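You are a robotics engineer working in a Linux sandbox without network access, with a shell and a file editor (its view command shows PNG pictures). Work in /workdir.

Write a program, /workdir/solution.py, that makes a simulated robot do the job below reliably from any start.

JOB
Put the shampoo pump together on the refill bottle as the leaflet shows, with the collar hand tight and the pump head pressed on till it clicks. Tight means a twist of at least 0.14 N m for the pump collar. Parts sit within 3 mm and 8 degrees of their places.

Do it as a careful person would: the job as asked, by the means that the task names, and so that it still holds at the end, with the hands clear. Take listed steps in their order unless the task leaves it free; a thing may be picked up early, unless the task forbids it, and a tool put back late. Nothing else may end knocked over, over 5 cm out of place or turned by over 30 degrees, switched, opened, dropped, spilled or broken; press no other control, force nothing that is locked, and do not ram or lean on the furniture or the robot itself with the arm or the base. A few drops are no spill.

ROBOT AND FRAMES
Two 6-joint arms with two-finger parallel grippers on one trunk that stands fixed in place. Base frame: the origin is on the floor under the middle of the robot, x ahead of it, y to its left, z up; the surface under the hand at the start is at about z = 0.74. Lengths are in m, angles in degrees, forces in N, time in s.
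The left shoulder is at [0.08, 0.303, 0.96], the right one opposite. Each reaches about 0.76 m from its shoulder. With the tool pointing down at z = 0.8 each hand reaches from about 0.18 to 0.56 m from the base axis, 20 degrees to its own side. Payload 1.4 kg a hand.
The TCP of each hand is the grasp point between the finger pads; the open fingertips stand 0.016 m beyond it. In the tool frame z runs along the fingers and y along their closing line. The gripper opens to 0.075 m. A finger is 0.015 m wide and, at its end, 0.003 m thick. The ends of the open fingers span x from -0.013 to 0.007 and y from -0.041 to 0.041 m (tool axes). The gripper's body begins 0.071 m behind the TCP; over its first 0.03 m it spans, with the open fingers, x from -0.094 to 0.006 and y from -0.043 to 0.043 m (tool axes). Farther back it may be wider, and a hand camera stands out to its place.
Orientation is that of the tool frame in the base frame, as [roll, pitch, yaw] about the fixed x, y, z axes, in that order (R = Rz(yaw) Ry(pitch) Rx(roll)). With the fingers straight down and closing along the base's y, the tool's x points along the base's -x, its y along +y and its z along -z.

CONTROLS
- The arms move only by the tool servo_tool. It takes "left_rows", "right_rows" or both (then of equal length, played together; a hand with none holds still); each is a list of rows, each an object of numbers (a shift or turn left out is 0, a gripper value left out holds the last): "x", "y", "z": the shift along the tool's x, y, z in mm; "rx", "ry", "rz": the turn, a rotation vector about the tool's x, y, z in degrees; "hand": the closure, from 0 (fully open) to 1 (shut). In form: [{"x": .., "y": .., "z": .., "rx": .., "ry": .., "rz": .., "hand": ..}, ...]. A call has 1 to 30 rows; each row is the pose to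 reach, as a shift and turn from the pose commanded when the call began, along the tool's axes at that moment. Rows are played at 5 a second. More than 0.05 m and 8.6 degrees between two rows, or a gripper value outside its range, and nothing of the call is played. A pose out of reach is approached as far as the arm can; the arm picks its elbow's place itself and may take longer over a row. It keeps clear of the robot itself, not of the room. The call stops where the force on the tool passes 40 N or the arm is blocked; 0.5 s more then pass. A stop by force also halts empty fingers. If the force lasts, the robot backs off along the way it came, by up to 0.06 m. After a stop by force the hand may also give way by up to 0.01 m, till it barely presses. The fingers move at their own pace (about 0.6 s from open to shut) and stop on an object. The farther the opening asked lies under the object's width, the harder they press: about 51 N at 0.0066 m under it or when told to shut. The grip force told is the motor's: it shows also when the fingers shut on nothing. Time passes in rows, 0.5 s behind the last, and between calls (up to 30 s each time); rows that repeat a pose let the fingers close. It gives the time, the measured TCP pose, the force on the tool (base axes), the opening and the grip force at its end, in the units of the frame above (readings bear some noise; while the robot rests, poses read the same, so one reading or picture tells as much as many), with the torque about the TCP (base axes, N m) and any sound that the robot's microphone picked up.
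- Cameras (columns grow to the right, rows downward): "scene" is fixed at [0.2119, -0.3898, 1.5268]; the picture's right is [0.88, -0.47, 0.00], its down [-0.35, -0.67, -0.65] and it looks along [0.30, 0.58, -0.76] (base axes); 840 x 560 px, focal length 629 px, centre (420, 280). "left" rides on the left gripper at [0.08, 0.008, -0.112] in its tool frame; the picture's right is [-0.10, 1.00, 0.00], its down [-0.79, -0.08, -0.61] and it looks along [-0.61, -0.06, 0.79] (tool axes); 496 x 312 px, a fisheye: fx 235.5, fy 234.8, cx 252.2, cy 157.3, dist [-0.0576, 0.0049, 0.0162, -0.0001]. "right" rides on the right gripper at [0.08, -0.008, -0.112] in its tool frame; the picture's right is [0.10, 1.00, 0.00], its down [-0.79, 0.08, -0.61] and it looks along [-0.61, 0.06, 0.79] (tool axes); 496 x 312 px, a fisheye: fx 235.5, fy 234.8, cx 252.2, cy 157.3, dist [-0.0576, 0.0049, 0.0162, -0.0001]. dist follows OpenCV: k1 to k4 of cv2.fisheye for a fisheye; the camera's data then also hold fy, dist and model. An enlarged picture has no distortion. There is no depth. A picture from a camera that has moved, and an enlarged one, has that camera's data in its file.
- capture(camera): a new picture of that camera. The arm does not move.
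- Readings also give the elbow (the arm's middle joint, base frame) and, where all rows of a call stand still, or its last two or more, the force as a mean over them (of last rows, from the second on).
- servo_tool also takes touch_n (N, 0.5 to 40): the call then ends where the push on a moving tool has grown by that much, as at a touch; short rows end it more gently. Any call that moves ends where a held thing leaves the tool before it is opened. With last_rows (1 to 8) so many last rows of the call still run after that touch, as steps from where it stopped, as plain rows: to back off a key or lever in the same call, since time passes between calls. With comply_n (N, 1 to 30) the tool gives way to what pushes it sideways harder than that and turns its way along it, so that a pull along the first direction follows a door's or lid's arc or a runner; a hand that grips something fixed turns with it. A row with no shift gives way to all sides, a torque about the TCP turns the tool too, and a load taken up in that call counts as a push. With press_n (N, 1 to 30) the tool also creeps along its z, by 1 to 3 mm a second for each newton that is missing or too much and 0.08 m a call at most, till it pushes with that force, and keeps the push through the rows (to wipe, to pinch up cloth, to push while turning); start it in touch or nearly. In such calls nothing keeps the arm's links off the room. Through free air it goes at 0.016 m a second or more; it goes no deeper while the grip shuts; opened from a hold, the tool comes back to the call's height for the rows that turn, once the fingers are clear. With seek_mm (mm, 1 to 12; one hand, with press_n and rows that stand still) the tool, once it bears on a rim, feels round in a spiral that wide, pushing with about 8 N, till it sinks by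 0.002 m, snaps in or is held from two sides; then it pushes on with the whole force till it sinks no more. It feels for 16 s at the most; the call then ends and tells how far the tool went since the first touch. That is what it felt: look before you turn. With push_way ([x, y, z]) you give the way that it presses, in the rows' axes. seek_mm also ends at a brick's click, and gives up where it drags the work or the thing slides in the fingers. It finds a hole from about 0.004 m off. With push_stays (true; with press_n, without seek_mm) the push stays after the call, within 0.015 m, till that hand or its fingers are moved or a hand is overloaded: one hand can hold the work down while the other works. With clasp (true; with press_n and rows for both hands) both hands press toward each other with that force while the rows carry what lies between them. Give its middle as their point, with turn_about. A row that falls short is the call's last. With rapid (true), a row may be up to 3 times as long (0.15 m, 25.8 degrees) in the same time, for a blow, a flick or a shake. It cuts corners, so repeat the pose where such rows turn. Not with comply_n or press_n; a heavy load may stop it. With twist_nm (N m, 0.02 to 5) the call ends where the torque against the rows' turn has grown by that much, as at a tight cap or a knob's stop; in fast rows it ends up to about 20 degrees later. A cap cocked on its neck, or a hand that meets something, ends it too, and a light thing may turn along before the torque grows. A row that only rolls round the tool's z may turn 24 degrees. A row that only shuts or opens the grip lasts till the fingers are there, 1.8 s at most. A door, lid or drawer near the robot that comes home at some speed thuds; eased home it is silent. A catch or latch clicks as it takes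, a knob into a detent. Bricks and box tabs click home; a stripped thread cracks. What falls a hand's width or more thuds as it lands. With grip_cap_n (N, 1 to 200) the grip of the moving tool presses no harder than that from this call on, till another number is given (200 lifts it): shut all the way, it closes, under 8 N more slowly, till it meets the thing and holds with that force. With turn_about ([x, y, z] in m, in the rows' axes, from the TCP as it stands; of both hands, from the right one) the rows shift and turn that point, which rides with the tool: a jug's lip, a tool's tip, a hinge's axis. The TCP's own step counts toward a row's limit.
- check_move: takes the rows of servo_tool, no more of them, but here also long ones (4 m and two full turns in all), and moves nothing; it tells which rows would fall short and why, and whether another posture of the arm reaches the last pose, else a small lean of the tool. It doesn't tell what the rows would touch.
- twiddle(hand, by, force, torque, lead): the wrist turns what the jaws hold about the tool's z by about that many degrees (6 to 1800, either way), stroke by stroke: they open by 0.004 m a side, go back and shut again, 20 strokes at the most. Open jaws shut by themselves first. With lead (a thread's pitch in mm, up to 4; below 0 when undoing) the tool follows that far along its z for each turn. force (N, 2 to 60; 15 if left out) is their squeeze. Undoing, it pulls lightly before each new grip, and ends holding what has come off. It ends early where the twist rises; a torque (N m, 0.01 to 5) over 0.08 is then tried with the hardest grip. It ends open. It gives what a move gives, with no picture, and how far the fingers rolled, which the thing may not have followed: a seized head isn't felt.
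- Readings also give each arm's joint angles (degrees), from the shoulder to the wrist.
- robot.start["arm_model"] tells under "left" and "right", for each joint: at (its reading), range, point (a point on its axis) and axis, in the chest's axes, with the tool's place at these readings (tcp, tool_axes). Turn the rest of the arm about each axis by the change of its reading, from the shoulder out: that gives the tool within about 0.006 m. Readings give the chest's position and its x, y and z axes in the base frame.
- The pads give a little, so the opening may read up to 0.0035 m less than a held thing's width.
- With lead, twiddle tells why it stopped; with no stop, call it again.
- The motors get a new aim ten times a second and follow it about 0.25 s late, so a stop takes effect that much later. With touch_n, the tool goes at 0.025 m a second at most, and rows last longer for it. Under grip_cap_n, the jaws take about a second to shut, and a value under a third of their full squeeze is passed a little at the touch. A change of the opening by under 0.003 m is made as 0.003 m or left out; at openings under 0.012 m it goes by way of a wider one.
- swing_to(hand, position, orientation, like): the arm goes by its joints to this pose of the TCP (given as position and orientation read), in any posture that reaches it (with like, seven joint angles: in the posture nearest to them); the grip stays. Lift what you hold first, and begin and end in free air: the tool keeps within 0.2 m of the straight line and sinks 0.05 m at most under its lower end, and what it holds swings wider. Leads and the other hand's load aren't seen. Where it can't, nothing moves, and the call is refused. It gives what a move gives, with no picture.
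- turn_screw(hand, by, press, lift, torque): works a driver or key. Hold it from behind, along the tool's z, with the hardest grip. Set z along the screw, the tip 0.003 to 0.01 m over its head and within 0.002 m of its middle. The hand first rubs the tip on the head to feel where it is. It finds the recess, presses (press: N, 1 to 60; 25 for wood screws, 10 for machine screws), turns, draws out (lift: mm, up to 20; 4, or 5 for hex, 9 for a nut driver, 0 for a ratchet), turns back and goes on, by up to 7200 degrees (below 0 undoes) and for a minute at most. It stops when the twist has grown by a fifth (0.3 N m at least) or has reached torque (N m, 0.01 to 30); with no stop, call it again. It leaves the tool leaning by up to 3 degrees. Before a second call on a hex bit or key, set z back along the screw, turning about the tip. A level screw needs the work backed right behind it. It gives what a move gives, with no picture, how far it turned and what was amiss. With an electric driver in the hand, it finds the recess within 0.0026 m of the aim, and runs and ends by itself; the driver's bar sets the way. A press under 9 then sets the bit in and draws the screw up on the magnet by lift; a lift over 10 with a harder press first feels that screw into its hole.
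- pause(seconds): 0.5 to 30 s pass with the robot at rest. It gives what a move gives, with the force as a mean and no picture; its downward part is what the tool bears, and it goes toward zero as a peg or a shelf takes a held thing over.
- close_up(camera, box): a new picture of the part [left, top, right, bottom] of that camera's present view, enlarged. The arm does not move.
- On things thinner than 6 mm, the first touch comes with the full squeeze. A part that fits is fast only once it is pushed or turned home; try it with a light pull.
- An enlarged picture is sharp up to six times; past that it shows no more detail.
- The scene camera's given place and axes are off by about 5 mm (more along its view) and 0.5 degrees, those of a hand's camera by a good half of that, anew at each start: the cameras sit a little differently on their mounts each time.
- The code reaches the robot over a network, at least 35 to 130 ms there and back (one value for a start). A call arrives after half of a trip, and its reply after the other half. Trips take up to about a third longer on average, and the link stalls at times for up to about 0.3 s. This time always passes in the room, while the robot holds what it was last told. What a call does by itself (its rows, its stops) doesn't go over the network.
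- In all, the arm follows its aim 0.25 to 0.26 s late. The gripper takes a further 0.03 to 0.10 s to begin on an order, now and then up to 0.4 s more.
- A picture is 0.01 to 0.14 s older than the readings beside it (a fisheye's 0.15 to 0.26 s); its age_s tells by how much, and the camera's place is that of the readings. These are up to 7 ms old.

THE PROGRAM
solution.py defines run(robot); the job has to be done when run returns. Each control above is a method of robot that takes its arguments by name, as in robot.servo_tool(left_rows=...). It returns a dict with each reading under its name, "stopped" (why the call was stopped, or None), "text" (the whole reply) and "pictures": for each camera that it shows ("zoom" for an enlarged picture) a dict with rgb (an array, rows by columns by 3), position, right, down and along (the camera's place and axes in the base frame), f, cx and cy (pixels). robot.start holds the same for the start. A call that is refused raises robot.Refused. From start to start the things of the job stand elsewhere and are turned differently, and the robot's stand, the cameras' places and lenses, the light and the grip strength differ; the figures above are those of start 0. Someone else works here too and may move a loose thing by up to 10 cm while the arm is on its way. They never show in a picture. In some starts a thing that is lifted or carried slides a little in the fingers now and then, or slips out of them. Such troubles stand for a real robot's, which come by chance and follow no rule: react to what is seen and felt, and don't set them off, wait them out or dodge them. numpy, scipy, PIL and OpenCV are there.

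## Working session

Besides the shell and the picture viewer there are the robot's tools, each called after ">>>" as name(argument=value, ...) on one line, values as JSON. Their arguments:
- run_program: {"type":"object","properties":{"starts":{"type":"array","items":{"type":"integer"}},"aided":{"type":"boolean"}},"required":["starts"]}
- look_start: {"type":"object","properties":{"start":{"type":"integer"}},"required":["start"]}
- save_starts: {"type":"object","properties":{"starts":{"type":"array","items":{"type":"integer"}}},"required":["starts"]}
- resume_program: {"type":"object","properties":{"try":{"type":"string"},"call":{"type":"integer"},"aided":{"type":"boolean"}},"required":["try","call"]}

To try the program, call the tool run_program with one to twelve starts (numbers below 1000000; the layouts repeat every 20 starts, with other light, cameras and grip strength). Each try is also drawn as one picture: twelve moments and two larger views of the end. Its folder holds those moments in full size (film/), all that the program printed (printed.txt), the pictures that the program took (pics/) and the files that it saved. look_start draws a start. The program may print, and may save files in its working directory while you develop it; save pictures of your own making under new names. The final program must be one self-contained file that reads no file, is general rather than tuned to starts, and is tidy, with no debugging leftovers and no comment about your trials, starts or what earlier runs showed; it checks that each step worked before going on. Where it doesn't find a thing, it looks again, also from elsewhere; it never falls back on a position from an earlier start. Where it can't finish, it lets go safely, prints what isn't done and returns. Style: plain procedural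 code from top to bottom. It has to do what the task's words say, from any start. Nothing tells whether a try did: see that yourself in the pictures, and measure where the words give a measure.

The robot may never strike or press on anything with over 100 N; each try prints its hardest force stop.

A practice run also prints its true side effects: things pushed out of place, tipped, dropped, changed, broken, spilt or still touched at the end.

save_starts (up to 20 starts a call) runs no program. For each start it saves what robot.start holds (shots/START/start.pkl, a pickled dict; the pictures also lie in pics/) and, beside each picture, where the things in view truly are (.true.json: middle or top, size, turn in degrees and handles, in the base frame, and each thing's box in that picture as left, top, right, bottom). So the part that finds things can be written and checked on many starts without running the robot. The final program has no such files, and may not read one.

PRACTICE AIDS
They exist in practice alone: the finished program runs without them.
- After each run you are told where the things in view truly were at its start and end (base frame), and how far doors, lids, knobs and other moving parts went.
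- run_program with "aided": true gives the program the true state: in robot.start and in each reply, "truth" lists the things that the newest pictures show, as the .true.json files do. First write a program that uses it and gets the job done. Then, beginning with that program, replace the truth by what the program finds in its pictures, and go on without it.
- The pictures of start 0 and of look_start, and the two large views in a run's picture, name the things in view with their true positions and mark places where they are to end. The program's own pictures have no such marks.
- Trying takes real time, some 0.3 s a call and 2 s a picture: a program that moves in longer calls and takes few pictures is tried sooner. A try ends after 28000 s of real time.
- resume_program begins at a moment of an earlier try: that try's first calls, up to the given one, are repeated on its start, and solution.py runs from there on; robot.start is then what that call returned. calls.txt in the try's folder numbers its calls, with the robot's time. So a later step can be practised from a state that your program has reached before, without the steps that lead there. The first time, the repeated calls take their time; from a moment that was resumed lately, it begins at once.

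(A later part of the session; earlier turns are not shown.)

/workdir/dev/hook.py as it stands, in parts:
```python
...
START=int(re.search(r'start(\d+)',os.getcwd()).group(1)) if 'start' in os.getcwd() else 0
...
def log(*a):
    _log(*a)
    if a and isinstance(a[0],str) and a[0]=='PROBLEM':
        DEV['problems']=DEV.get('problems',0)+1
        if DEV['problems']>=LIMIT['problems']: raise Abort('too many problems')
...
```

```bash
cd /workdir; cut -c1-260 runs/015_start33/log.txt
```

```text
7 5s mount left {-1: 0.58, 1: 0.41} [ 7.14  2.4  -6.47 -0.   -0.    0.  ]
10 5s mount right {-1: 0.44, 1: 0.36} [ 1.93  1.97 -0.28 -0.   -0.    0.  ]
82 54s calibration 405 [ 33   0   3 119  39 185  91 107   0 144  63  97 197  16 112 115 180 150  86  26] 0.16 [-0.05  0.75 -0.52  1.36 -1.72  2.68  0.45 -0.15 -0.19 -0.17 -0.16  0.01 -0.25  1.78 -1.3   0.23 -0.45  0.  ] [-0.23 -0.22  0.31  1.55  0.46  1.57  0.
82 54s   board <[502.5 155.  740. ] z[0. 0. 1.] y-96> -96.50 1.79
82 54s   board <[ 490. -240.  740.] z[0. 0. 1.] y-96> -96.50 1.60
82 54s   next 0.82
82 54s   candidate bottle <[503.4   7.1 737. ] z[0. 0. 1.] y155> 0.21 <[504.5   7.8 732.8] z[ 0.01 -0.    1.  ] y155> 0.72
82 54s found bottle <[504.5   7.8 732.8] z[ 0.01 -0.    1.  ] y155> 0.72
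82 54s   candidate collar <[ 579.7 -198.   737. ] z[0. 0. 1.] y171> 0.43 <[ 575.9 -199.2  739.1] z[ 0.3  -0.03  0.95] y170> 0.87
82 54s   candidate collar <[ 573.8 -181.4  760.3] z[ 0.23 -0.97 -0.03] y6> 0.47 <[ 570.8 -184.4  758.1] z[ 0.26 -0.96  0.1 ] y41> 0.33
82 54s   candidate collar <[ 582.9 -218.2  760.4] z[-0.31  0.95 -0.01] y-162> 0.47 <[ 577.7 -219.5  763.9] z[-0.29  0.95 -0.14] y-159> 0.36
82 54s   candidate collar <[ 582.9 -199.3  772.5] z[ 0. -0. -1.] y-120> 0.45 <[ 583.1 -201.9  772.8] z[-0.21  0.08 -0.97] y-120> 0.55
82 54s found collar <[ 575.9 -199.2  739.1] z[ 0.3  -0.03  0.95] y170> 0.87
82 54s   candidate piston <[ 451.4 -298.1  742.6] z[0.03 0.01 1.  ] y113> 0.59 <[ 450.7 -297.2  743. ] z[0.02 0.   1.  ] y113> 0.82
82 54s found piston <[ 450.7 -297.2  743. ] z[0.02 0.   1.  ] y113> 0.82
82 54s   candidate seal <[550.4 263.3 737. ] z[0. 0. 1.] y-60> 0.53 <[551.1 264.7 734.8] z[ 0.02 -0.    1.  ] y-60> 0.78
82 54s   candidate seal <[553.2 264.3 748. ] z[-0.  0. -1.] y-23> 0.60 <[550.6 265.8 749.3] z[ 0.16 -0.12 -0.98] y-23> 0.45
82 54s found seal <[551.1 264.7 734.8] z[ 0.02 -0.    1.  ] y-60> 0.78
82 54s   candidate barrel <[590.2  61.9 740.3] z[-0.98 -0.15  0.13] y-40> 0.43 <[594.9  54.7 736.2] z[-0.99 -0.07  0.13] y-45> 0.77
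82 54s   candidate barrel <[406.7 -42.4 786.3] z[ 0.6   0.76 -0.26] y21> 0.34 <[420.6 -49.6 794.4] z[ 0.48  0.8  -0.36] y32> 0.24
82 54s found barrel <[594.9  54.7 736.2] z[-0.99 -0.07  0.13] y-45> 0.77
82 54s   candidate head <[ 453.1 -174.6  744.1] z[0.17 0.11 0.98] y-52> 0.58 <[ 455.6 -171.6  742.2] z[-0.05 -0.03  1.  ] y-51> 0.70
82 54s   candidate head <[ 460.3 -173.9  741.5] z[-0.41  0.03  0.91] y44> 0.49 <[ 457.2 -172.5  740.5] z[-0.15 -0.12  0.98] y46> 0.31
82 54s   candidate head <[ 444.8 -180.2  751.5] z[0.84 0.52 0.17] y-60> 0.58 <[ 442.8 -180.4  754.6] z[0.83 0.54 0.14] y-58> 0.49
82 54s   candidate head <[ 466.1 -163.7  758.9] z[-0.68 -0.71 -0.15] y-45> 0.57 <[ 466.7 -161.7  761.4] z[-0.75 -0.66  0.01] y-49> 0.44
82 54s   candidate head <[ 453.1 -171.   769. ] z[ 0.17 -0.24 -0.96] y-52> 0.57 <[ 450.2 -173.6  773.3] z[ 0.29  0.12 -0.95] y-52> 0.55
82 54s   candidate head <[ 452.2 -171.6  766.1] z[ 0.28 -0.2  -0.94] y-12> 0.51 <[ 451.9 -174.1  769.9] z[ 0.24  0.02 -0.97] y-45> 0.41
82 54s found head <[ 455.6 -171.6  742.2] z[-0.05 -0.03  1.  ] y-51> 0.70
82 54s   candidate spring <[457.1 137.1 744. ] z[-0.16  0.1   0.98] y180> 0.46 <[454.6 137.4 742.1] z[0.01 0.01 1.  ] y179> 0.76
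82 54s found spring <[454.6 137.4 742.1] z[0.01 0.01 1.  ] y179> 0.76
82 54s   candidate ball <[491. 170. 740.] z[0. 0. 1.] y0> 0.22 <[491.2 168.4 739.6] z[-0.  0.  1.] y0> 0.49
82 54s   candidate ball <[486.5 171.5 748. ] z[0. 0. 1.] y0> 0.16 <[488.7 168.5 744.3] z[-0.  0.  1.] y-0> 0.57
82 54s   candidate ball <[527.   33.5 748. ] z[0. 0. 1.] y0> 0.08 <[524.   35.2 740.8] z[ 0. -0.  1.] y-0> 0.54
82 54s   candidate ball <[ 569. -226.  748.] z[0. 0. 1.] y0> 0.08 <[ 568.8 -225.9  747.7] z[0. 0. 1.] y0> 0.04
82 54s found ball <[491.2 168.4 739.6] z[-0.  0.  1.] y0> 0.49
82 54s level [ 5.98 -0.01 -0.11] {bottle: -1.63, collar: -1.80, piston: 0.66, seal: 0.49, barrel: -1.06, head: -0.65, spring: -0.21, ball: -2.15}
82 54s survey errors {valve board: [ 1.83 -1.46 -0.  ], plunger board: [ 0.9   1.35 -0.  ], bottle: [ 0.34 -0.34 -1.31], collar: [-1.88 -0.94 -0.97], piston: [-0.14  0.36  0.79], seal: [-2.04  1.03  1.25], barrel: [-0.2  -0.71 -0.11], head: [0.75 1.26 0.12], s
82 54s CHECKPOINT survey
87 98s refit bottle 0.72 [-0.56 -1.22 -0.02  0.   -0.   -0.  ]
89 100s refit bottle 0.68 [ 1.47  0.09  0.41 -0.    0.   -0.  ]
90 102s at grasp [-0.83 -0.62 -0.51 -0.06  0.09 -0.2 ]
91 104s gripped 37.10 32.80
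91 104s carry 24 45
97 117s refit bottle 0.78 [ 2.94  2.19  0.35  0.    0.   -0.  ]
97 117s CHECKPOINT move_the_bottle_into_reach
98 121s grasp seal 17.95 [left, <[ 0.9 -0.5 20.5] z[-0.  0. -1.] y-30>, 37, 53.00]
101 128s refit seal 0.95 [-0.01 -1.3  -0.74 -0.37  0.11  0.01]
103 130s refit seal 0.97 [ 0.1  -3.05 -0.27  0.07 -0.02  0.  ]
104 132s at grasp [ 0.19  0.18 -0.87 -0.29  0.21  0.19]
105 135s gripped 36.70 6.60
108 146s watch True 11 [  6.68   9.84 143.08 -21.33  28.79  12.03] -0.63
110 146s compare seal {bottle: 0.81, seal: 0.82} [-3.84 -0.3   2.37  0.02 -0.04 -0.  ] [ 0.07  0.05 -0.32  0.53 -0.26 -0.03] cam [ 0.03 -1.2  -1.02]
110 146s   miss [1.62 1.07 2.09] 1.42
116 154s compare seal {bottle: 0.81, seal: 0.88} [ 0.24  0.64  0.2  -0.    0.01  0.  ] [-0.12 -0.04  0.09 -0.04  0.13  0.  ] cam [ 1.15  0.5  -1.33]
116 154s   miss [ 0.64  0.39 -0.52] 0.25
119 157s compare seal {bottle: 0.81, seal: 0.90} [ 0.53  0.24 -0.1  -0.    0.01  0.  ] [-0.08  0.02  0.23  0.05  0.06  0.02] cam [ 1.51  0.57 -1.57]
119 157s   lowered to 116.00 <[ -0.6  -0.6 120.2] z[0. 0. 1.] y75> off 0.84 [0.80, -1.70, 4.80]
119 157s    TRUTH seal [391.   7. 866.] tilt 1 yaw -161.00 z [120. 132.] age 0 
119 157s    TRUTH bottle [390.   6. 801.] tilt 0 yaw -74.00 z [  0. 122.] age 0 err [ 0.68 -0.13  2.83] tilt 0.00 
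124 161s compare seal {bottle: 0.71, seal: 0.87} [-0.44  1.01 -0.19 -0.   -0.01  0.  ] [-0.66  1.21  0.27  0.35  0.85  0.  ] cam [ 0.53  0.09 -1.03]
124 161s inspect seal 0.87 <[  0.3  -0.1 116.5] z[-0.02 -0.    1.  ] y0>
124 161s compare seal {bottle: 0.74, seal: 0.87} [-0.02  0.05 -0.05 -0.   -0.01 -0.  ] [-1.05 -0.02 -3.62  0.34  1.23  0.  ] cam [ 0.42 -0.08 -0.88]
124 161s inspect seal 0.87 <[  0.3  -0.1 116.6] z[-0.02 -0.    1.  ] y75>
124 161s    TRUTH seal [389.   7. 861.] tilt 0 yaw -161.00 z [116. 127.] age 0 err [1.05 0.09 3.54] tilt 0.92 
124 161s    TRUTH bottle [390.   6. 801.] tilt 0 yaw -74.00 z [  0. 122.] age 0 err [0.18 0.93 2.58] tilt 0.00 
124 161s CHECKPOINT put_on_the_seal
126 169s grasp barrel 4.31 [right, <[  6.5  -6.5 106.6] z[-0.7   0.7  -0.17] y135>, 24.50, 31.50]
129 177s refit barrel 0.72 [-0.68  2.83  1.46  0.56  0.23  0.01]
131 179s refit barrel 0.73 [ 0.03 -0.22  0.56 -0.01 -0.06 -0.01]
132 181s at grasp [-1.59 -0.23 -2.74 -0.24  0.3  -0.01]
133 183s gripped 22.70 21.50
136 196s watch True 29 [  20.99   40.91   68.6    79.58   40.51 -102.22] 0.74
138 196s compare barrel {bottle: 0.82, barrel: 0.58} [ 1.93 -0.47 -2.43 -0.07  0.3  -0.  ] [ 0.6  -3.53 -1.37 -2.71 -0.75 -0.08] cam [ 2.37  1.98 -2.51]
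138 196s   miss [3.94 1.35 2.18] 3.08
141 198s compare barrel {bottle: 0.80, barrel: 0.61} [-0.05 -0.   -0.64 -0.01  0.1   0.  ] [-0.07  0.41 -0.23  0.07  0.    0.01] cam [ 2.25  1.59 -3.33]
141 198s   miss [-2.21 -0.55  0.45] 0.86
144 203s compare barrel {bottle: 0.87, barrel: 0.75} [ 0.41 -1.95  3.36  0.04  0.26 -0.  ] [-1.34  3.65 -0.89  1.08  0.4   0.01] cam [ 3.52 -0.13  0.12]
144 203s   miss [ 2.81 -3.44  6.59] 0.89
147 205s compare barrel {bottle: 0.90, barrel: 0.76} [-0.42 -0.09  1.17  0.01  0.12  0.  ] [ 0.09 -0.25 -0.1  -0.16 -0.04 -0.01] cam [ 3.3  -0.03  1.26]
147 205s   miss [-0.37 -0.78  4.38] 0.18
150 209s compare barrel {bottle: 0.89, barrel: 0.89} [ 1.4  -0.08 -0.8   0.04  0.17 -0.  ] [ 0.33 -0.43  0.2  -0.1  -0.14  0.01] cam [ 3.31 -0.99  0.16]
150 209s   lowered to 35.00 <[-1.7 -1.4 38.6] z[0.02 0.01 1.  ] y-180> off 0.69 [-2.00, 1.00, 1.10]
150 209s    TRUTH barrel [392.   7. 844.] tilt 2 yaw 116.00 z [ 38. 171.] age 0 
150 209s    TRUTH bottle [390.   6. 801.] tilt 0 yaw -74.00 z [  0. 122.] age 0 err [ 5.49 -1.63  3.23] tilt 0.00 
155 215s compare barrel {bottle: 0.95, barrel: 0.83} [-3.26  0.48  1.06  0.03  0.08  0.  ] [-4.95  0.71  1.52 -0.39  0.85 -0.  ] cam [ 2.13 -0.01  1.56]
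155 215s inspect barrel 0.83 <[1.8 0.5 8.5] z[-0.01 -0.01  1.  ] y-0>
155 215s compare barrel {bottle: 0.62, barrel: 0.30} [ 5.17 -2.29 -2.79  0.05  0.19  0.  ] [-1.7  24.63  1.87 19.75  2.27  3.87] cam [ 7.22 -2.91 -1.35]
155 215s inspect barrel 0.30 <[ 16.2 -23.   43.3] z[-0.17  0.3   0.94] y-175>
155 215s    TRUTH barrel [389.   8. 814.] tilt 0 yaw 111.00 z [  8. 139.] age 0 err [ 8.11 -4.86  1.46] tilt 0.93 
155 215s    TRUTH bottle [390.   7. 801.] tilt 0 yaw -74.00 z [  0. 122.] age 0 err [ 8.   -4.59  1.51] tilt 0.00 
155 215s CHECKPOINT put_on_the_barrel
162 243s   candidate ball <[491.2 168.4 748. ] z[0. 0. 1.] y0> 0.26 <[490.2 167.8 748.1] z[-0.  0.  1.] y-0> 0.68
162 243s found ball <[490.2 167.8 748.1] z[-0.  0.  1.] y-0> 0.68
162 243s    TRUTH ball [500. 173. 754.] tilt 0 yaw 147.00 z [ 8. 21.] age 0 err [-0.19 -1.32  0.64] tilt 0.00 
163 248s grasp ball 9.27 [left, <[ 0.8  2.9 17.7] z[-0.04 -0.17 -0.98] y75>, 13, 24.00]
166 260s refit ball 0.74 [ 0.83 -2.27  0.12 -0.    0.   -0.  ]
168 262s refit ball 0.71 [ 0.21  0.49 -0.05  0.    0.    0.  ]
169 264s at grasp [ 0.41  0.08 -0.04 -0.13  0.4  -0.03]
170 266s gripped 12.00 7.00
173 278s watch True 12 [  4.85  30.6   99.77  45.71  19.25 -37.52] -0.96
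175 278s compare ball {bottle: 0.81, ball: 0.57} [-8.8   3.75  1.03 -0.06  0.13  0.  ] [ 0.08 -0.02  0.02  0.    0.   -0.  ] cam [-0.06  0.39 -1.62]
175 278s   miss [-9.41  4.32 -6.39] 0.14
178 280s compare ball {bottle: 0.83, ball: 0.65} [-0.45 -0.28  0.77 -0.03  0.11 -0.  ] [ 0.03  0.   -0.04 -0.    0.   -0.  ] cam [-0.3  -0.7  -0.76]
178 280s   miss [-0.65  0.09  3.62] 0.24
181 283s compare ball {bottle: 0.84, ball: 0.66} [-0.52 -0.27 -0.1  -0.02  0.17 -0.  ] [ 0.13  0.01 -0.02  0.    0.   -0.  ] cam [-0.43 -0.43 -0.89]
181 283s   lowered to 139.00 <[ -0.9  -0.  138.6] z[ 0. -0.  1.] y-45> off 0.86 [3.20, -0.80, 0.40]
181 283s    TRUTH ball [390.   7. 886.] tilt 5 yaw -102.00 z [139. 153.] age 0 
181 283s    TRUTH bottle [390.   7. 801.] tilt 0 yaw -74.00 z [  0. 122.] age 0 err [-0.94 -1.23  3.2 ] tilt 0.00 
184 288s    TRUTH ball [390.   7. 828.] tilt 4 yaw -102.00 z [80. 95.] age 0 err [-0.15 -1.55 60.34] tilt 0.18 
184 288s    TRUTH bottle [390.   7. 801.] tilt 0 yaw -74.00 z [  0. 122.] age 0 err [-0.94 -1.23  3.2 ] tilt 0.00 
184 288s CHECKPOINT put_on_the_ball
186 295s grasp spring 15.44 [left, <[ 1.1 -4.2 32.1] z[-0.09  0.33 -0.94] y-75>, 17.80, 33.80]
189 303s refit spring 0.76 [ 0.82 -3.91  0.08 -0.52 -0.23  0.01]
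191 305s refit spring 0.80 [-0.09  0.04 -0.21 -0.1   0.13 -0.  ]
192 307s at grasp [-2.06  0.09  0.86  0.02  0.12 -0.13]
193 310s gripped 17.70 9.50
196 322s watch True 12 [  5.36  28.45 102.66  43.98  19.7  -35.83] -0.96
198 322s compare spring {bottle: 0.86, spring: 0.71} [ 1.38  1.15 -1.44 -0.04  0.2   0.  ] [-1.9  -0.23  0.74 -0.65 -0.47  0.28] cam [ 1.    1.86 -2.35]
198 322s   miss [  4.81   1.47 -10.17] 1.06
202 326s compare spring {bottle: 0.85, spring: 0.62} [-0.45  0.09  0.6   0.01  0.08  0.  ] [-0.23 -0.04  0.4  -0.15  0.39  0.06] cam [ 0.74  1.15 -1.68]
202 326s   miss [0.55 0.11 0.91] 0.51
205 329s compare spring {bottle: 0.86, spring: 0.55} [-1.74 -1.22  0.24  0.03  0.21 -0.  ] [ 0.18  0.2  -0.32  0.72 -1.45 -0.38] cam [-0.68  0.01 -1.66]
205 329s   lowered to 126.50 <[ -0.7  -1.2 127.5] z[0.02 0.02 1.  ] y105> off 1.37 [-0.10, -1.00, 1.20]
205 329s    TRUTH spring [390.   8. 883.] tilt 1 yaw 23.00 z [128. 158.] age 0 
205 329s    TRUTH bottle [390.   7. 801.] tilt 0 yaw -74.00 z [  0. 122.] age 0 err [-0.7  -1.19  2.6 ] tilt 0.00 
210 342s compare spring {bottle: 0.85, spring: 0.06} [-0.73 -1.04  0.97  0.07  0.35 -0.  ] [ 0.01  0.15  0.01  0.68 -0.03  0.02] cam [-0.49  0.06 -0.78]
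210 342s inspect spring 0.06 <[ -0.1  -2.4 126.5] z[0.02 0.03 1.  ] y105>
210 342s    TRUTH spring [390.   6. 850.] tilt 0 yaw 25.00 z [ 95. 125.] age 0 err [ 0.    0.38 34.96] tilt 1.80 
210 342s    TRUTH bottle [390.   7. 801.] tilt 0 yaw -74.00 z [  0. 122.] age 0 err [-0.67 -2.37  3.57] tilt 0.00 
210 342s CHECKPOINT put_on_the_spring
212 351s grasp piston 18.43 [right, <[ 3.  -0.  52.2] z[-0.17  0.   -0.98] y-0>, 11.80, 27.80]
215 357s refit piston 0.92 [ 1.7  -2.13  0.33 -0.05 -0.02 -0.  ]
217 359s refit piston 0.91 [-0.41  0.11  0.05 -0.19 -0.01  0.  ]
218 361s at grasp [-0.52 -1.14  0.17  0.01  0.02 -0.13]
219 363s gripped 10.80 22.10
222 374s watch True 13 [  3.73  28.4  103.01  49.19  21.23 -42.09] 0.99
224 374s compare piston {bottle: 0.71, piston: 0.82} [ 0.78  2.86 -0.05  0.12  0.28  0.  ] [-1.75 -0.28  0.15 -0.05  0.17 -0.01] cam [-2.07 -0.04  1.6 ]
224 374s   miss [ 5.27  1.57 -9.95] 0.39
229 380s compare piston {bottle: 0.74, piston: 0.78} [ 0.85 -0.65  0.17  0.06  0.13  0.  ] [-0.12 -0.02  0.15 -0.04  0.08  0.02] cam [-0.96 -0.39  1.71]
229 380s   miss [ 1.5  -0.46  0.05] 0.08
236 390s compare piston {bottle: 0.74, piston: 0.76} [ 0.14 -0.41  0.04  0.05  0.12 -0.  ] [-0.02  0.01 -0.05  0.03  0.07 -0.02] cam [-1.01 -0.82  1.69]
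236 390s   miss [1.52 0.67 2.1 ] 0.41
240 394s compare piston {bottle: 0.71, piston: 0.77} [-0.29 -0.12  0.04  0.05  0.11 -0.  ] [ 0.07  0.01  0.04  0.04 -0.15 -0.01] cam [-0.92 -1.03  1.79]
240 394s   miss [-0.36 -0.57 -0.12] 0.22
243 398s compare piston {bottle: 0.80, piston: 0.84} [-0.22  0.51 -0.46 -0.02  0.14  0.  ] [-0.05 -0.22  0.19 -0.22 -0.04  0.09] cam [-1.26  0.31  1.79]
243 398s   lowered to 125.00 <[ -0.5   0.7 124.7] z[-0.  0.  1.] y31> off 0.83 [-0.80, -0.80, 1.50]
243 398s    TRUTH piston [390.   6. 890.] tilt 1 yaw 24.00 z [125. 175.] age 0 
243 398s    TRUTH bottle [390.   7. 801.] tilt 0 yaw -74.00 z [  0. 122.] age 0 err [ 2.2  -0.71  3.31] tilt 0.00 
248 402s compare piston {bottle: 0.76, piston: 0.90} [-0.67  1.08  0.31  0.04  0.23 -0.  ] [-0.01  0.44  0.02  0.31  0.99  0.  ] cam [-1.19 -0.91  1.64]
248 402s inspect piston 0.90 <[ -0.4   0.4 124.7] z[-0.02 -0.    1.  ] y-0>
248 402s compare piston {bottle: 0.75, piston: 0.89} [-0.55  0.11  0.06  0.05  0.24 -0.  ] [-0.03  0.28 -0.01  0.14  1.07  0.  ] cam [-1.19 -0.99  1.67]
248 402s inspect piston 0.89 <[ -0.4   0.4 124.7] z[-0.02 -0.    1.  ] y31>
248 402s    TRUTH piston [390.   6. 890.] tilt 0 yaw 24.00 z [125. 175.] age 0 err [2.58 0.61 3.38] tilt 1.04 
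248 402s    TRUTH bottle [390.   7. 801.] tilt 0 yaw -74.00 z [  0. 122.] age 0 err [1.97 0.29 3.67] tilt 0.00 
248 402s CHECKPOINT put_on_the_piston
250 411s grasp collar 17.47 [right, <[ 3.7  3.7 26.7] z[-0.45 -0.45 -0.77] y45>, 45.80, 61.80]
253 416s refit collar 0.78 [ 1.87  2.8  -0.02  0.29 -0.74 -0.11]
255 418s refit collar 0.74 [ 0.01  0.42 -0.17  0.   -0.07 -0.01]
256 420s at grasp [-1.48  0.87 -3.27 -0.12  0.23  0.08]
257 423s gripped 44.30 16.10
260 437s watch True 10 [  6.47  27.19  95.26  62.59  27.72 -95.65] 0.96
262 437s compare collar {bottle: 0.76, piston: 0.84, collar: 0.92} [-1.34  0.07 -0.83 -0.06  0.23 -0.  ] [-0.57  0.3  -0.97 -0.05  0.02  0.  ] [-0.04 -0.09  0.44 -0.69  0.04  0.39] cam [-0.78  0.76  0.32]
< truncated lines 163-234 >
... 0 yaw -75.00 z [  0. 122.] age 0 err [-0.83 -2.52  3.8 ] tilt 0.00 
368 631s stroke None [-0.13, -0.03, 0.07] [1.40, -0.10, 2.90] 0.01
373 636s compare collar {bottle: 0.58, piston: 0.97, collar: 0.75} [-0.04  0.03 -0.06  0.01 -0.    0.  ] [ 0.04 -0.06 -0.02 -0.13  0.17 -0.  ] [ 0.05  0.01 -0.52 -0.02  0.    0.  ] cam [-2.04 -1.35  0.08]
373 636s inspect collar 0.75 <[ -0.3   0.1 112.5] z[-0.02 -0.01  1.  ] y0>
373 636s    TRUTH collar [391.   7. 871.] tilt 0 yaw 91.00 z [113. 149.] age 0 err [-0.33 -2.65  3.01] tilt 1.21 
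373 636s    TRUTH bottle [391.   7. 801.] tilt 0 yaw -75.00 z [  0. 122.] age 0 err [-0.88 -2.51  3.74] tilt 0.00 
376 647s stroke None [-0.09, 0.08, 0.05] [3.90, -2.70, 4.80] 0.12
381 652s compare collar {bottle: 0.65, piston: 0.98, collar: 0.74} [-0.14  0.31 -0.1   0.01 -0.    0.  ] [-0.23  0.13 -0.33  0.15 -0.05 -0.  ] [-0.2   0.03 -0.92  0.02 -0.02 -0.  ] cam [-2.92 -0.81  0.82]
381 652s inspect collar 0.74 <[ -0.3   0.4 111.7] z[-0.02 -0.01  1.  ] y0>
381 652s    TRUTH collar [391.   7. 870.] tilt 0 yaw 20.00 z [112. 148.] age 0 err [-0.53 -2.63  3.09] tilt 1.19 
381 652s    TRUTH bottle [391.   7. 801.] tilt 0 yaw -75.00 z [  0. 122.] age 0 err [-1.04 -2.21  3.64] tilt 0.00 
384 662s stroke None [0.02, -0.04, 0.04] [-4.00, 3.60, 1.00] 0.12
389 667s compare collar {bottle: 0.60, piston: 0.97, collar: 0.75} [ 0.03 -0.29 -0.02  0.01 -0.   -0.  ] [ 0.19  0.01 -0.01 -0.11 -0.04  0.  ] [ 0.03 -0.06 -0.44 -0.02  0.05  0.  ] cam [-2.39 -1.24  0.28]
389 667s inspect collar 0.75 <[ -0.2   0.2 111.3] z[-0.02 -0.01  1.  ] y0>
389 667s    TRUTH collar [391.   7. 870.] tilt 0 yaw -49.00 z [112. 147.] age 0 err [-0.49 -2.68  2.64] tilt 1.24 
389 667s    TRUTH bottle [391.   7. 801.] tilt 0 yaw -75.00 z [  0. 122.] age 0 err [-1.01 -2.52  3.62] tilt 0.00 
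392 677s stroke None [-0.09, 0.02, -0.01] [-0.80, 0.70, 4.70] 0.02
397 683s compare collar {bottle: 0.61, piston: 0.98, collar: 0.73} [ 0.3   0.05 -0.01  0.01  0.   -0.  ] [ 0.26 -0.01  0.1   0.05  0.11 -0.  ] [ 0.31  0.02 -0.49  0.03 -0.01 -0.  ] cam [-1.93 -1.26  0.21]
397 683s inspect collar 0.73 <[ -0.3   0.2 110.8] z[-0.02 -0.01  1.  ] y0>
397 683s    TRUTH collar [391.   7. 869.] tilt 0 yaw -118.00 z [111. 147.] age 0 err [-0.18 -2.67  3.15] tilt 1.23 
397 683s    TRUTH bottle [391.   7. 801.] tilt 0 yaw -75.00 z [  0. 122.] age 0 err [-0.71 -2.49  3.62] tilt 0.00 
400 693s stroke None [-0.16, 0.09, 0.07] [1.50, -0.20, 4.20] 0.32
405 698s compare collar {bottle: 0.62, piston: 0.97, collar: 0.73} [-0.21  0.17  0.15  0.02 -0.    0.  ] [-0.09  0.25 -0.11 -0.   -0.1   0.  ] [-0.22  0.13 -0.53 -0.02 -0.02  0.  ] cam [-2.   -1.05  0.23]
405 698s inspect collar 0.73 <[ -0.2   0.2 110.1] z[-0.02 -0.01  1.  ] y0>
405 698s    TRUTH collar [391.   7. 868.] tilt 0 yaw 172.00 z [111. 146.] age 0 err [-0.41 -2.53  3.62] tilt 1.21 
405 698s    TRUTH bottle [391.   7. 801.] tilt 0 yaw -75.00 z [  0. 122.] age 0 err [-0.92 -2.35  3.77] tilt 0.00 
408 708s stroke None [-0.02, 0.04, 0.09] [1.60, 1.10, 2.60] 0.21
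413 713s compare collar {bottle: 0.61, piston: 0.96, collar: 0.76} [ 0.38  0.36 -0.02  0.02 -0.    0.  ] [ 0.32  0.35 -0.07  0.02  0.06 -0.  ] [ 0.37  0.39 -0.71  0.03  0.06 -0.  ] cam [-1.64 -0.74  0.16]
413 713s inspect collar 0.76 <[ -0.2   0.1 109.4] z[-0.02 -0.01  1.  ] y0>
413 713s    TRUTH collar [391.   7. 868.] tilt 0 yaw 103.00 z [110. 146.] age 0 err [-0.02 -2.15  2.91] tilt 1.26 
413 713s    TRUTH bottle [391.   7. 801.] tilt 0 yaw -75.00 z [  0. 122.] age 0 err [-0.55 -2.02  3.75] tilt 0.00 
416 723s stroke None [-0.06, -0.05, 0.09] [-3.60, 4.70, 1.50] 0.22
421 729s compare collar {bottle: 0.59, piston: 0.95, collar: 0.76} [-0.71 -0.62  0.11  0.01 -0.    0.  ] [-0.51 -0.48 -0.13  0.08 -0.15  0.  ] [-0.73 -0.62 -0.61 -0.01  0.02  0.  ] cam [-2.22 -1.52  0.02]
421 729s inspect collar 0.76 <[ -0.2   0.1 108.7] z[-0.02 -0.01  1.  ] y0>
421 729s    TRUTH collar [391.   7. 867.] tilt 0 yaw 33.00 z [110. 145.] age 0 err [-0.74 -2.78  3.3 ] tilt 1.28 
421 729s    TRUTH bottle [391.   7. 801.] tilt 0 yaw -74.00 z [  0. 122.] age 0 err [-1.26 -2.67  3.86] tilt 0.00 
424 735s    SAID servo_tool stopped in row 5 (left hand): the torque grew by the amount asked; the commanded pose is now the measured one
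425 736s stroke stopped in row 5 (left hand): the torque grew by the amount asked; the commanded pose is now the measured one [-0.11, -0.16, -0.04] [2.30, -1.90, 2.10] 55.59
429 738s compare collar {bottle: 0.60, piston: 0.97, collar: 0.75} [ 0.26 -0.03  0.3   0.02  0.    0.  ] [ 0.19 -0.11  0.22  0.12  0.16 -0.  ] [ 0.3  -0.1   0.05  0.09  0.08 -0.  ] cam [-2.04 -1.58  0.31]
429 738s inspect collar 0.75 <[ -0.2   0.1 108.5] z[-0.02 -0.01  1.  ] y0>
429 738s    TRUTH collar [391.   7. 867.] tilt 0 yaw 19.00 z [109. 145.] age 0 err [-0.41 -2.9   3.35] tilt 1.34 
429 738s    TRUTH bottle [391.   7. 801.] tilt 0 yaw -74.00 z [  0. 122.] age 0 err [-0.99 -2.73  4.15] tilt 0.00 
432 747s stroke None [-0.04, 0.04, 0.02] [3.30, -1.40, 5.30] -0.08
437 752s compare collar {bottle: 0.61, piston: 0.94, collar: 0.76} [-0.35  0.44  0.05  0.   -0.    0.  ] [-0.34  0.33 -0.13 -0.09 -0.11  0.  ] [-0.34  0.41 -0.76 -0.07 -0.11  0.  ] cam [-2.52 -1.18  0.46]
437 752s inspect collar 0.76 <[ -0.3   0.2 107.6] z[-0.02 -0.01  1.  ] y0>
437 752s    TRUTH collar [391.   7. 867.] tilt 0 yaw -49.00 z [109. 144.] age 0 err [-0.79 -2.48  2.59] tilt 1.25 
437 752s    TRUTH bottle [391.   7. 801.] tilt 0 yaw -74.00 z [  0. 122.] age 0 err [-1.36 -2.3   4.21] tilt 0.00 
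440 759s    SAID servo_tool stopped in row 6 (left hand): the torque grew by the amount asked; the commanded pose is now the measured one
441 760s stroke stopped in row 6 (left hand): the torque grew by the amount asked; the commanded pose is now the measured one [-0.14, -0.20, -0.09] [0.30, -0.20, 3.20] 44.79
445 763s compare collar {bottle: 0.61, piston: 0.94, collar: 0.70} [ 0.24 -0.28  0.19  0.01 -0.   -0.  ] [ 0.16 -0.26  0.14  0.06  0.1  -0.  ] [ 0.22 -0.32 -0.    0.04  0.02 -0.  ] cam [-2.27 -1.44  0.51]
445 763s inspect collar 0.70 <[ -0.3   0.2 107.4] z[-0.02 -0.01  1.  ] y0>
445 763s    TRUTH collar [391.   7. 866.] tilt 0 yaw -74.00 z [109. 144.] age 0 err [-0.57 -2.81  3.59] tilt 1.25 
445 763s    TRUTH bottle [391.   7. 801.] tilt 0 yaw -74.00 z [  0. 122.] age 0 err [-1.11 -2.61  4.4 ] tilt 0.00 
448 769s    SAID servo_tool stopped in row 5 (left hand): the torque grew by the amount asked; the commanded pose is now the measured one
449 770s stroke stopped in row 5 (left hand): the torque grew by the amount asked; the commanded pose is now the measured one [-0.03, -0.13, -0.22] [0.20, -0.10, 3.10] 50.48
453 772s compare collar {bottle: 0.61, piston: 0.97, collar: 0.77} [-0.52 -0.2   0.13  0.01 -0.01  0.  ] [-0.31 -0.2   0.1  -0.14 -0.13  0.  ] [-0.48 -0.28  0.04 -0.1  -0.    0.  ] cam [-2.76 -1.75  0.97]
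453 772s inspect collar 0.77 <[ -0.3   0.2 107.4] z[-0.02 -0.01  1.  ] y0>
453 772s    TRUTH collar [391.   7. 866.] tilt 0 yaw -94.00 z [108. 144.] age 0 err [-1.05 -3.06  3.63] tilt 1.27 
453 772s    TRUTH bottle [391.   7. 801.] tilt 0 yaw -74.00 z [  0. 122.] age 0 err [-1.64 -2.84  4.53] tilt 0.00 
457 785s CHECKPOINT tighten_the_collar
465 810s label 285.00 0.37948576 155.38
465 810s CHECKPOINT read_the_label
466 816s grasp head 16.87 [right, <[-4.1 -4.1 25.7] z[ 0.35  0.35 -0.87] y-135>, 28, 44.00]
469 822s refit head 0.70 [ 0.   -0.61 -0.15 -1.65  2.51  1.76]
471 824s refit head 0.70 [ 0.56  0.15  0.51 -0.13  0.88  1.38]
472 826s at grasp [ 1.84  0.6  -2.13  0.6  -0.4  -0.14]
473 829s gripped 27.10 20.70
476 839s watch True 9 [  5.05  -3.61 139.47  -2.05  29.3    9.11] 0.50
478 839s compare head {bottle: 0.83, piston: 0.92, head: 0.81} [ 3.01  3.43 -0.6   0.13  0.41 -0.  ] [ 1.39  2.63 -1.9   0.68  3.17 -0.  ] [-0.49 -0.4   1.23 -0.64  1.3   3.24] cam [0.51 2.28 0.64]
478 839s   miss [ 5.65  2.   -7.91] 4.15
485 849s compare head {bottle: 0.78, piston: 0.87, head: 0.80} [ 0.57 -0.71  0.49  0.04  0.16 -0.  ] [ 0.58 -0.48  0.59  0.25  0.21 -0.  ] [-0.09 -0.02 -0.02 -0.07  0.08  0.25] cam [0.99 1.57 1.18]
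485 849s   miss [ 1.6  -0.98  2.66] 0.81
492 859s compare head {bottle: 0.80, piston: 0.88, head: 0.81} [ 0.45 -0.69  0.17  0.04  0.16 -0.  ] [ 0.64 -0.57  0.11  0.3   0.23 -0.  ] [-0.14  0.01  0.08 -0.13  0.11  0.09] cam [1.63 0.69 1.14]
492 859s   miss [ 0.7  -1.52  1.15] 0.50
499 869s compare head {bottle: 0.80, piston: 0.87, head: 0.79} [-0.34  0.05 -0.27  0.03  0.15 -0.  ] [ 0.03 -0.11 -0.19 -0.05  0.03  0.  ] [-0.17  0.02  0.13 -0.12  0.02  0.06] cam [1.85 0.93 0.94]
499 869s   miss [1.12 0.11 1.4 ] 0.77
502 873s compare head {bottle: 0.80, piston: 0.93, head: 0.76} [-0.73  0.07 -0.87  0.07  0.23 -0.  ] [ 0.43 -0.47 -0.92 -0.06 -0.14 -0.  ] [ 0.33 -0.03 -0.2   0.57  0.23 -0.14] cam [1.23 0.97 0.1 ]
502 873s   lowered to 163.00 <[ -1.9   3.1 174. ] z[ 0.01 -0.01  1.  ] y-0> off 3.17 [1.30, 3.30, 7.70]
502 873s    TRUTH head [396.  -5. 927.] tilt 3 yaw -75.00 z [173. 200.] age 0 
502 873s    TRUTH bottle [391.   7. 801.] tilt 0 yaw -74.00 z [  0. 122.] age 0 err [ 3.69 -1.31  3.45] tilt 0.00 
505 875s compare head {bottle: 0.82, piston: 0.87, head: 0.83} [-1.16  0.53  0.46  0.15  0.42 -0.  ] [-0.7   0.67  0.36  0.25  0.3  -0.  ] [ 0.25 -0.17 -0.03 -0.47 -0.71 -0.1 ] cam [1.39 0.8  0.43]
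505 875s   miss [-2.26 -2.63 -1.26] 0.77
512 885s compare head {bottle: 0.78, piston: 0.86, head: 0.78} [ 0.35 -0.04  0.6   0.03  0.16 -0.  ] [ 0.68 -0.02  0.63 -0.05 -0.21 -0.  ] [-0.28  0.1  -0.02  0.14  0.59  0.16] cam [1.91 0.98 1.08]
512 885s   miss [1.55 0.36 4.24] 1.03
519 895s compare head {bottle: 0.77, piston: 0.89, head: 0.79} [-0.73  0.16 -0.07  0.04  0.14 -0.  ] [-0.18 -0.17  0.12 -0.12 -0.05  0.  ] [-0.14  0.01  0.07 -0.18  0.11  0.13] cam [1.41 1.08 1.17]
519 895s   miss [0.57 0.02 2.5 ] 0.74
522 899s compare head {bottle: 0.78, piston: 0.92, head: 0.74} [-0.4   0.23 -0.72  0.07  0.24 -0.  ] [ 0.47  0.23 -0.02 -1.04  0.74  0.  ] [ 0.08  0.   -0.03  0.24  0.11 -0.12] cam [1.27 0.81 0.49]
522 899s   lowered to 163.00 <[  0.5   2.3 171.8] z[-0. -0.  1.] y-0> off 1.12 [0.40, 2.40, 4.60]
522 899s    TRUTH head [396.  -8. 925.] tilt 2 yaw -75.00 z [172. 198.] age 0 
522 899s    TRUTH bottle [391.   7. 801.] tilt 0 yaw -74.00 z [  0. 122.] age 0 err [ 3.79 -1.04  3.72] tilt 0.00 
524 902s press 4 170.23 [-1.50, -2.50, 4.10] 26.60 
526 902s    TRUTH head [395.  -9. 924.] tilt 1 yaw -75.00 z [172. 196.] age 0 
526 902s    TRUTH piston [391.   7. 890.] tilt 2 yaw 26.00 z [124. 175.] age 0 err [ 4.79 -0.07  3.19] tilt 2.11 
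526 902s    TRUTH bottle [391.   7. 801.] tilt 0 yaw -74.00 z [  0. 122.] age 0 err [ 3.79 -1.04  3.72] tilt 0.00 
527 904s press 8 167.61 [0.50, 0.80, 10.80] 26.60 
529 904s    TRUTH head [395.  -9. 922.] tilt 0 yaw -75.00 z [170. 195.] age 0 
529 904s    TRUTH piston [391.   7. 890.] tilt 1 yaw 26.00 z [124. 175.] age 0 err [ 4.79 -0.07  3.19] tilt 2.11 
529 904s    TRUTH bottle [391.   7. 801.] tilt 0 yaw -74.00 z [  0. 122.] age 0 err [ 3.79 -1.04  3.72] tilt 0.00 
530 905s press 12 164.97 [0.70, 1.80, 15.20] 26.60 
532 905s    TRUTH head [395. -10. 921.] tilt 1 yaw -75.00 z [169. 193.] age 0 
532 905s    TRUTH piston [391.   6. 889.] tilt 3 yaw 26.00 z [124. 175.] age 0 err [4.79 0.93 4.19] tilt 2.11 
532 905s    TRUTH bottle [391.   7. 801.] tilt 0 yaw -74.00 z [  0. 122.] age 0 err [ 3.79 -1.04  3.72] tilt 0.00 
533 907s press 16 163.32 [0.00, 0.90, 20.20] 26.60 
535 907s    TRUTH head [394. -11. 920.] tilt 1 yaw -76.00 z [168. 193.] age 0 
535 907s    TRUTH piston [391.   6. 889.] tilt 4 yaw 26.00 z [123. 175.] age 0 err [4.79 0.93 4.19] tilt 2.11 
535 907s    TRUTH bottle [391.   7. 801.] tilt 0 yaw -74.00 z [  0. 122.] age 0 err [ 3.79 -1.04  3.72] tilt 0.00 
536 908s    SAID servo_tool heard: snap
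536 908s press 20 157.22 [0.00, 1.30, 22.30] 26.60 snap
538 908s    TRUTH head [394. -11. 916.] tilt 0 yaw -75.00 z [164. 189.] age 0 
538 908s    TRUTH piston [390.   6. 889.] tilt 5 yaw 26.00 z [123. 175.] age 0 err [5.79 0.93 4.19] tilt 2.11 
538 908s    TRUTH bottle [391.   7. 801.] tilt 0 yaw -74.00 z [  0. 122.] age 0 err [ 3.79 -1.04  3.72] tilt 0.00 
539 909s press 24 152.23 [0.70, 1.50, 28.60] 26.60 
541 909s    TRUTH head [394. -11. 916.] tilt 1 yaw -75.00 z [164. 189.] age 0 
541 909s    TRUTH piston [390.   6. 889.] tilt 5 yaw 26.00 z [123. 175.] age 0 err [5.79 0.93 4.19] tilt 2.11 
541 909s    TRUTH bottle [391.   7. 801.] tilt 0 yaw -74.00 z [  0. 122.] age 0 err [ 3.79 -1.04  3.72] tilt 0.00 
542 911s press 28 150.74 [0.80, 0.60, 32.10] 26.60 
544 911s    TRUTH head [394. -11. 916.] tilt 1 yaw -75.00 z [164. 188.] age 0 
544 911s    TRUTH piston [391.   6. 889.] tilt 5 yaw 26.00 z [123. 175.] age 0 err [4.79 0.93 4.19] tilt 2.11 
544 911s    TRUTH bottle [391.   7. 801.] tilt 0 yaw -74.00 z [  0. 122.] age 0 err [ 3.79 -1.04  3.72] tilt 0.00 
545 912s    SAID servo_tool stops so far: 1 | stopped in row 3 (right hand): the arm was blocked; the commanded pose is now the measured one
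546 913s press 32 163.66 [0.10, 0.90, 5.50] 26.60 
548 913s    TRUTH head [395. -10. 917.] tilt 1 yaw -75.00 z [165. 189.] age 0 
548 913s    TRUTH piston [391.   6. 890.] tilt 4 yaw 26.00 z [124. 176.] age 0 err [4.79 0.93 3.19] tilt 2.11 
548 913s    TRUTH bottle [391.   7. 801.] tilt 0 yaw -74.00 z [  0. 122.] age 0 err [ 3.79 -1.04  3.72] tilt 0.00 
549 914s    SAID servo_tool stops so far: 1
551 914s    TRUTH head [395. -10. 917.] tilt 1 yaw -75.00 z [164. 190.] age 0 
551 914s    TRUTH piston [391.   7. 890.] tilt 4 yaw 26.00 z [124. 176.] age 0 err [ 4.79 -0.07  3.19] tilt 2.11 
551 914s    TRUTH bottle [391.   7. 801.] tilt 0 yaw -74.00 z [  0. 122.] age 0 err [ 3.79 -1.04  3.72] tilt 0.00 
552 915s    SAID servo_tool stops so far: 1
553 916s    SAID pause stops so far: 1
554 918s    SAID servo_tool stops so far: 1
556 918s compare head {bottle: 0.74, piston: 0.92, head: 0.74} [-1.6   0.81 -0.11  0.1   0.37 -0.  ] [ 0.26  0.66 -0.05  4.74 -5.77 -0.  ] [-1.34 -2.81  0.89  5.02 -2.53  1.68] cam [0.71 0.99 0.43]
556 918s inspect head 0.74 <[  3.2  -1.4 164. ] z[ 0.07 -0.06  1.  ] y2>
556 918s compare head {bottle: 0.74, piston: 0.93, head: 0.74} [-0.81  0.2  -0.1   0.12  0.4  -0.  ] [ 0.13  0.48  0.05  1.18 -0.29  0.  ] [-1.89 -1.17  0.62  5.54 -2.63  1.38] cam [0.76 0.8  0.25]
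556 918s inspect head 0.74 <[  3.3  -1.3 164. ] z[ 0.07 -0.06  1.  ] y2>
556 918s    TRUTH head [393. -13. 916.] tilt 6 yaw -75.00 z [161. 191.] age 0 err [ 4.77 -0.21  2.3 ] tilt 5.62 
556 918s    TRUTH bottle [391.   7. 801.] tilt 0 yaw -74.00 z [  0. 122.] age 0 err [ 3.03 -0.51  3.5 ] tilt 0.00 
556 918s CHECKPOINT put_on_the_head
559 923s    SAID servo_tool stops so far: 1
560 926s    SAID servo_tool stops so far: 1
561 928s    SAID servo_tool stops so far: 1
562 932s    SAID servo_tool stops so far: 1
562 932s real 6231.11 cpu 191.00
```

```bash
cd /workdir; cat > dev/lg.sh <<'E'
#!/bin/bash
# lg.sh RUN START FROM TO [pattern]
awk -v a=$3 -v b=$4 '$1>=a && $1<=b' runs/$1_start$2/log.txt | grep -v "candidate\|stops so far: [0-9]*$" | grep -E "${5:-.}" | cut -c1-${W:-200}
E
chmod +x dev/lg.sh; for s in 20 21 22 23 24 25 27 28 29 31 33 36; do echo "== $s: $(grep -E 'CHECKPOINT|PROBLEM' runs/015_start$s/log.txt | sed 's/CHECKPOINT //; s/put_on_the_//; s/_the_.*//' | tr '\n' ';') $(tail -1 runs/015_start$s/log.txt)"; done
```

```text
== 20: 82 52s survey;96 111s move;122 151s seal;147 202s barrel;178 277s ball;203 330s spring;228 373s piston;278 445s collar;547 867s PROBLEM the collar does not get tight; 865 1250s real 9730.58 cpu 285.50
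== 21: 82 52s survey;96 112s move;161 187s PROBLEM the seal does not go in;226 270s PROBLEM the seal does not go in;294 351s PROBLEM the seal does not go in;363 434s PROBLEM the seal does not go in;    log("PROBLEM", problem)  # DEBUG; 363 434s real 2439.14 cpu 115.11
== 22: 82 52s survey;96 112s move;123 164s seal;134 194s PROBLEM the barrel is not in the hand;175 271s barrel;204 340s ball;299 558s spring;332 612s piston;339 628s PROBLEM the collar is not where it was;393 725s collar;571 1191s tighten;579 1215s read; 591 1254s real 8001.31 cpu 430.57
== 23: 82 56s survey;96 115s move;123 163s seal; 128 195s real 1120.97 cpu 91.14
== 24: 82 54s survey;96 114s move;100 127s PROBLEM the seal is not where it was;184 266s seal; 195 318s real 1539.83 cpu 122.47
== 25: 82 54s survey;96 114s move;122 159s seal;151 215s barrel;181 290s ball;232 406s spring;257 449s piston;293 500s collar;600 921s tighten;608 945s read;705 1101s PROBLEM the head does not go in;766 1205s PROBLEM the head does not go in; 783 1258s real 8768.22 cpu 282.43
== 27: 82 56s survey;96 117s move;121 160s seal; 126 190s real 1119.57 cpu 96.30
== 28: 82 56s survey;96 116s move;122 157s seal;158 248s barrel;187 319s ball;283 556s PROBLEM the spring is nowhere to be seen;346 700s PROBLEM the spring is not where it was;438 908s spring;464 955s piston;503 1015s collar; 600 1257s real 6409.89 cpu 338.16
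== 29: 82 51s survey;96 110s move;122 160s seal;150 221s barrel;180 293s ball;214 359s spring;242 409s piston;277 469s collar;432 729s tighten;440 751s read;496 827s PROBLEM the head does not go in;570 926s PROBLEM the head does not go in;644 1031s PROBLEM the head does not go in;724 1143s PROBLEM the head does not go in;    log("PROBLEM", problem)  # DEBUG; 724 1143s real 7592.22 cpu 256.07
== 31: 82 55s survey;96 116s move;127 168s seal;153 223s barrel;183 297s ball;272 512s PROBLEM the spring does not go in;363 715s PROBLEM the spring does not go in;442 901s PROBLEM the spring does not go in;521 1088s PROBLEM the spring does not go in;    log("PROBLEM", problem)  # DEBUG; 521 1088s real 5916.28 cpu 549.20
== 33: 82 54s survey;97 117s move;124 161s seal;155 215s barrel;184 288s ball;210 342s spring;248 402s piston;294 474s collar;457 785s tighten;465 810s read;556 918s head; 562 932s real 6231.11 cpu 191.00
== 36: 82 52s survey;96 115s move;125 159s seal;153 215s barrel;177 273s ball;232 401s spring;257 446s piston;297 504s collar;452 788s tighten;467 830s read;524 891s head; 530 906s real 5969.46 cpu 204.28
```

```bash
cd /workdir; n=$(grep -n "CHECKPOINT read_the" runs/015_start36/log.txt | cut -d' ' -f1 | cut -d: -f2); dev/lg.sh 015 36 $n 9999 "press|lowered|miss|inspect|TRUTH (head|piston)|SAID|grasp"; tail -20 runs/015_start36/printed.txt; ls runs/015_start36 runs/015_start36/film
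```

```text
468 836s grasp head 16.51 [right, <[ 3.8 -2.2 26.6] z[-0.3   0.17 -0.94] y-30>, 28, 44.00]
474 846s at grasp [ 2.12  0.84  1.62  0.45 -0.2  -0.05]
480 858s   miss [-0.79 -2.56 -8.42] 0.71
483 860s   miss [ 1.11 -1.94  1.49] 0.20
490 870s   miss [-1.37  0.12  0.36] 0.41
493 874s   lowered to 163.00 <[ -0.9   3.3 170.1] z[ 0.01 -0.02  1.  ] y0> off 0.49 [1.60, 1.00, 5.60]
493 874s    TRUTH head [406.  -8. 923.] tilt 3 yaw -83.00 z [170. 197.] age 0 
495 877s press 4 168.78 [-2.60, -1.60, 2.50] 26.80 
497 877s    TRUTH head [403. -12. 923.] tilt 1 yaw -83.00 z [170. 196.] age 0 
497 877s    TRUTH piston [401.   5. 890.] tilt 1 yaw 128.00 z [125. 175.] age 0 err [1.22 2.85 0.14] tilt 1.11 
498 878s press 8 166.36 [-1.30, -0.50, 9.60] 26.80 
500 878s    TRUTH head [403. -13. 922.] tilt 1 yaw -83.00 z [170. 195.] age 0 
500 878s    TRUTH piston [401.   4. 890.] tilt 2 yaw 128.00 z [124. 175.] age 0 err [1.22 3.85 0.14] tilt 1.11 
501 880s press 12 164.10 [-0.20, 1.40, 15.80] 26.80 
503 880s    TRUTH head [403. -13. 921.] tilt 1 yaw -83.00 z [169. 194.] age 0 
503 880s    TRUTH piston [401.   4. 890.] tilt 3 yaw 128.00 z [124. 175.] age 0 err [1.22 3.85 0.14] tilt 1.11 
504 881s    SAID servo_tool heard: snap
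504 881s press 16 158.84 [0.20, 0.00, 17.60] 26.80 snap
506 881s    TRUTH head [402. -15. 917.] tilt 1 yaw -83.00 z [164. 189.] age 0 
506 881s    TRUTH piston [400.   3. 889.] tilt 6 yaw 128.00 z [123. 175.] age 0 err [2.22 4.85 1.14] tilt 1.11 
507 882s press 20 154.83 [-1.80, -1.10, 22.60] 26.80 
509 882s    TRUTH head [402. -15. 916.] tilt 1 yaw -83.00 z [164. 189.] age 0 
509 882s    TRUTH piston [401.   3. 889.] tilt 6 yaw 128.00 z [123. 175.] age 0 err [1.22 4.85 1.14] tilt 1.11 
510 883s press 24 149.31 [-0.30, 0.60, 25.60] 26.80 
512 883s    TRUTH head [402. -15. 916.] tilt 1 yaw -83.00 z [163. 188.] age 0 
512 883s    TRUTH piston [400.   3. 889.] tilt 7 yaw 128.00 z [123. 175.] age 0 err [2.22 4.85 1.14] tilt 1.11 
513 885s    SAID servo_tool stops so far: 1 | stopped in row 3 (right hand): the arm was blocked; the commanded pose is now the measured one
514 886s press 28 163.58 [0.10, 1.20, 8.10] 26.80 
516 886s    TRUTH head [402. -14. 917.] tilt 1 yaw -83.00 z [164. 189.] age 0 
516 886s    TRUTH piston [401.   4. 890.] tilt 5 yaw 128.00 z [124. 176.] age 0 err [1.22 3.85 0.14] tilt 1.11 
519 887s    TRUTH head [403. -12. 917.] tilt 1 yaw -83.00 z [164. 190.] age 0 
519 887s    TRUTH piston [402.   6. 890.] tilt 5 yaw 128.00 z [124. 176.] age 0 err [0.22 1.85 0.14] tilt 1.11 
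524 891s inspect head 0.68 <[  3.7   0.  163.8] z[ 0.07 -0.03  1.  ] y1>
524 891s inspect head 0.67 <[  3.9   0.1 163.7] z[ 0.06 -0.04  1.  ] y1>
524 891s    TRUTH head [402. -16. 916.] tilt 5 yaw -83.00 z [161. 191.] age 0 err [-0.32  2.1  -1.77] tilt 4.32 
The pump is assembled.
runs/015_start36:
calls.txt
dyn.pkl
film
film.png
left_tips.pkl
log.txt
ov
pics
printed.txt
right_tips.pkl
solution.py
state_move_the_bottle_into_reach.pkl
state_put_on_the_ball.pkl
state_put_on_the_barrel.pkl
state_put_on_the_collar.pkl
state_put_on_the_head.pkl
state_put_on_the_piston.pkl
state_put_on_the_seal.pkl
state_put_on_the_spring.pkl
state_read_the_label.pkl
state_survey.pkl
state_tighten_the_collar.pkl

runs/015_start36/film:
00_0s.png
01_24s.png
02_51s.png
03_121s.png
04_155s.png
05_205s.png
06_270s.png
07_341s.png
08_436s.png
09_600s.png
10_747s.png
11_906s.png
```

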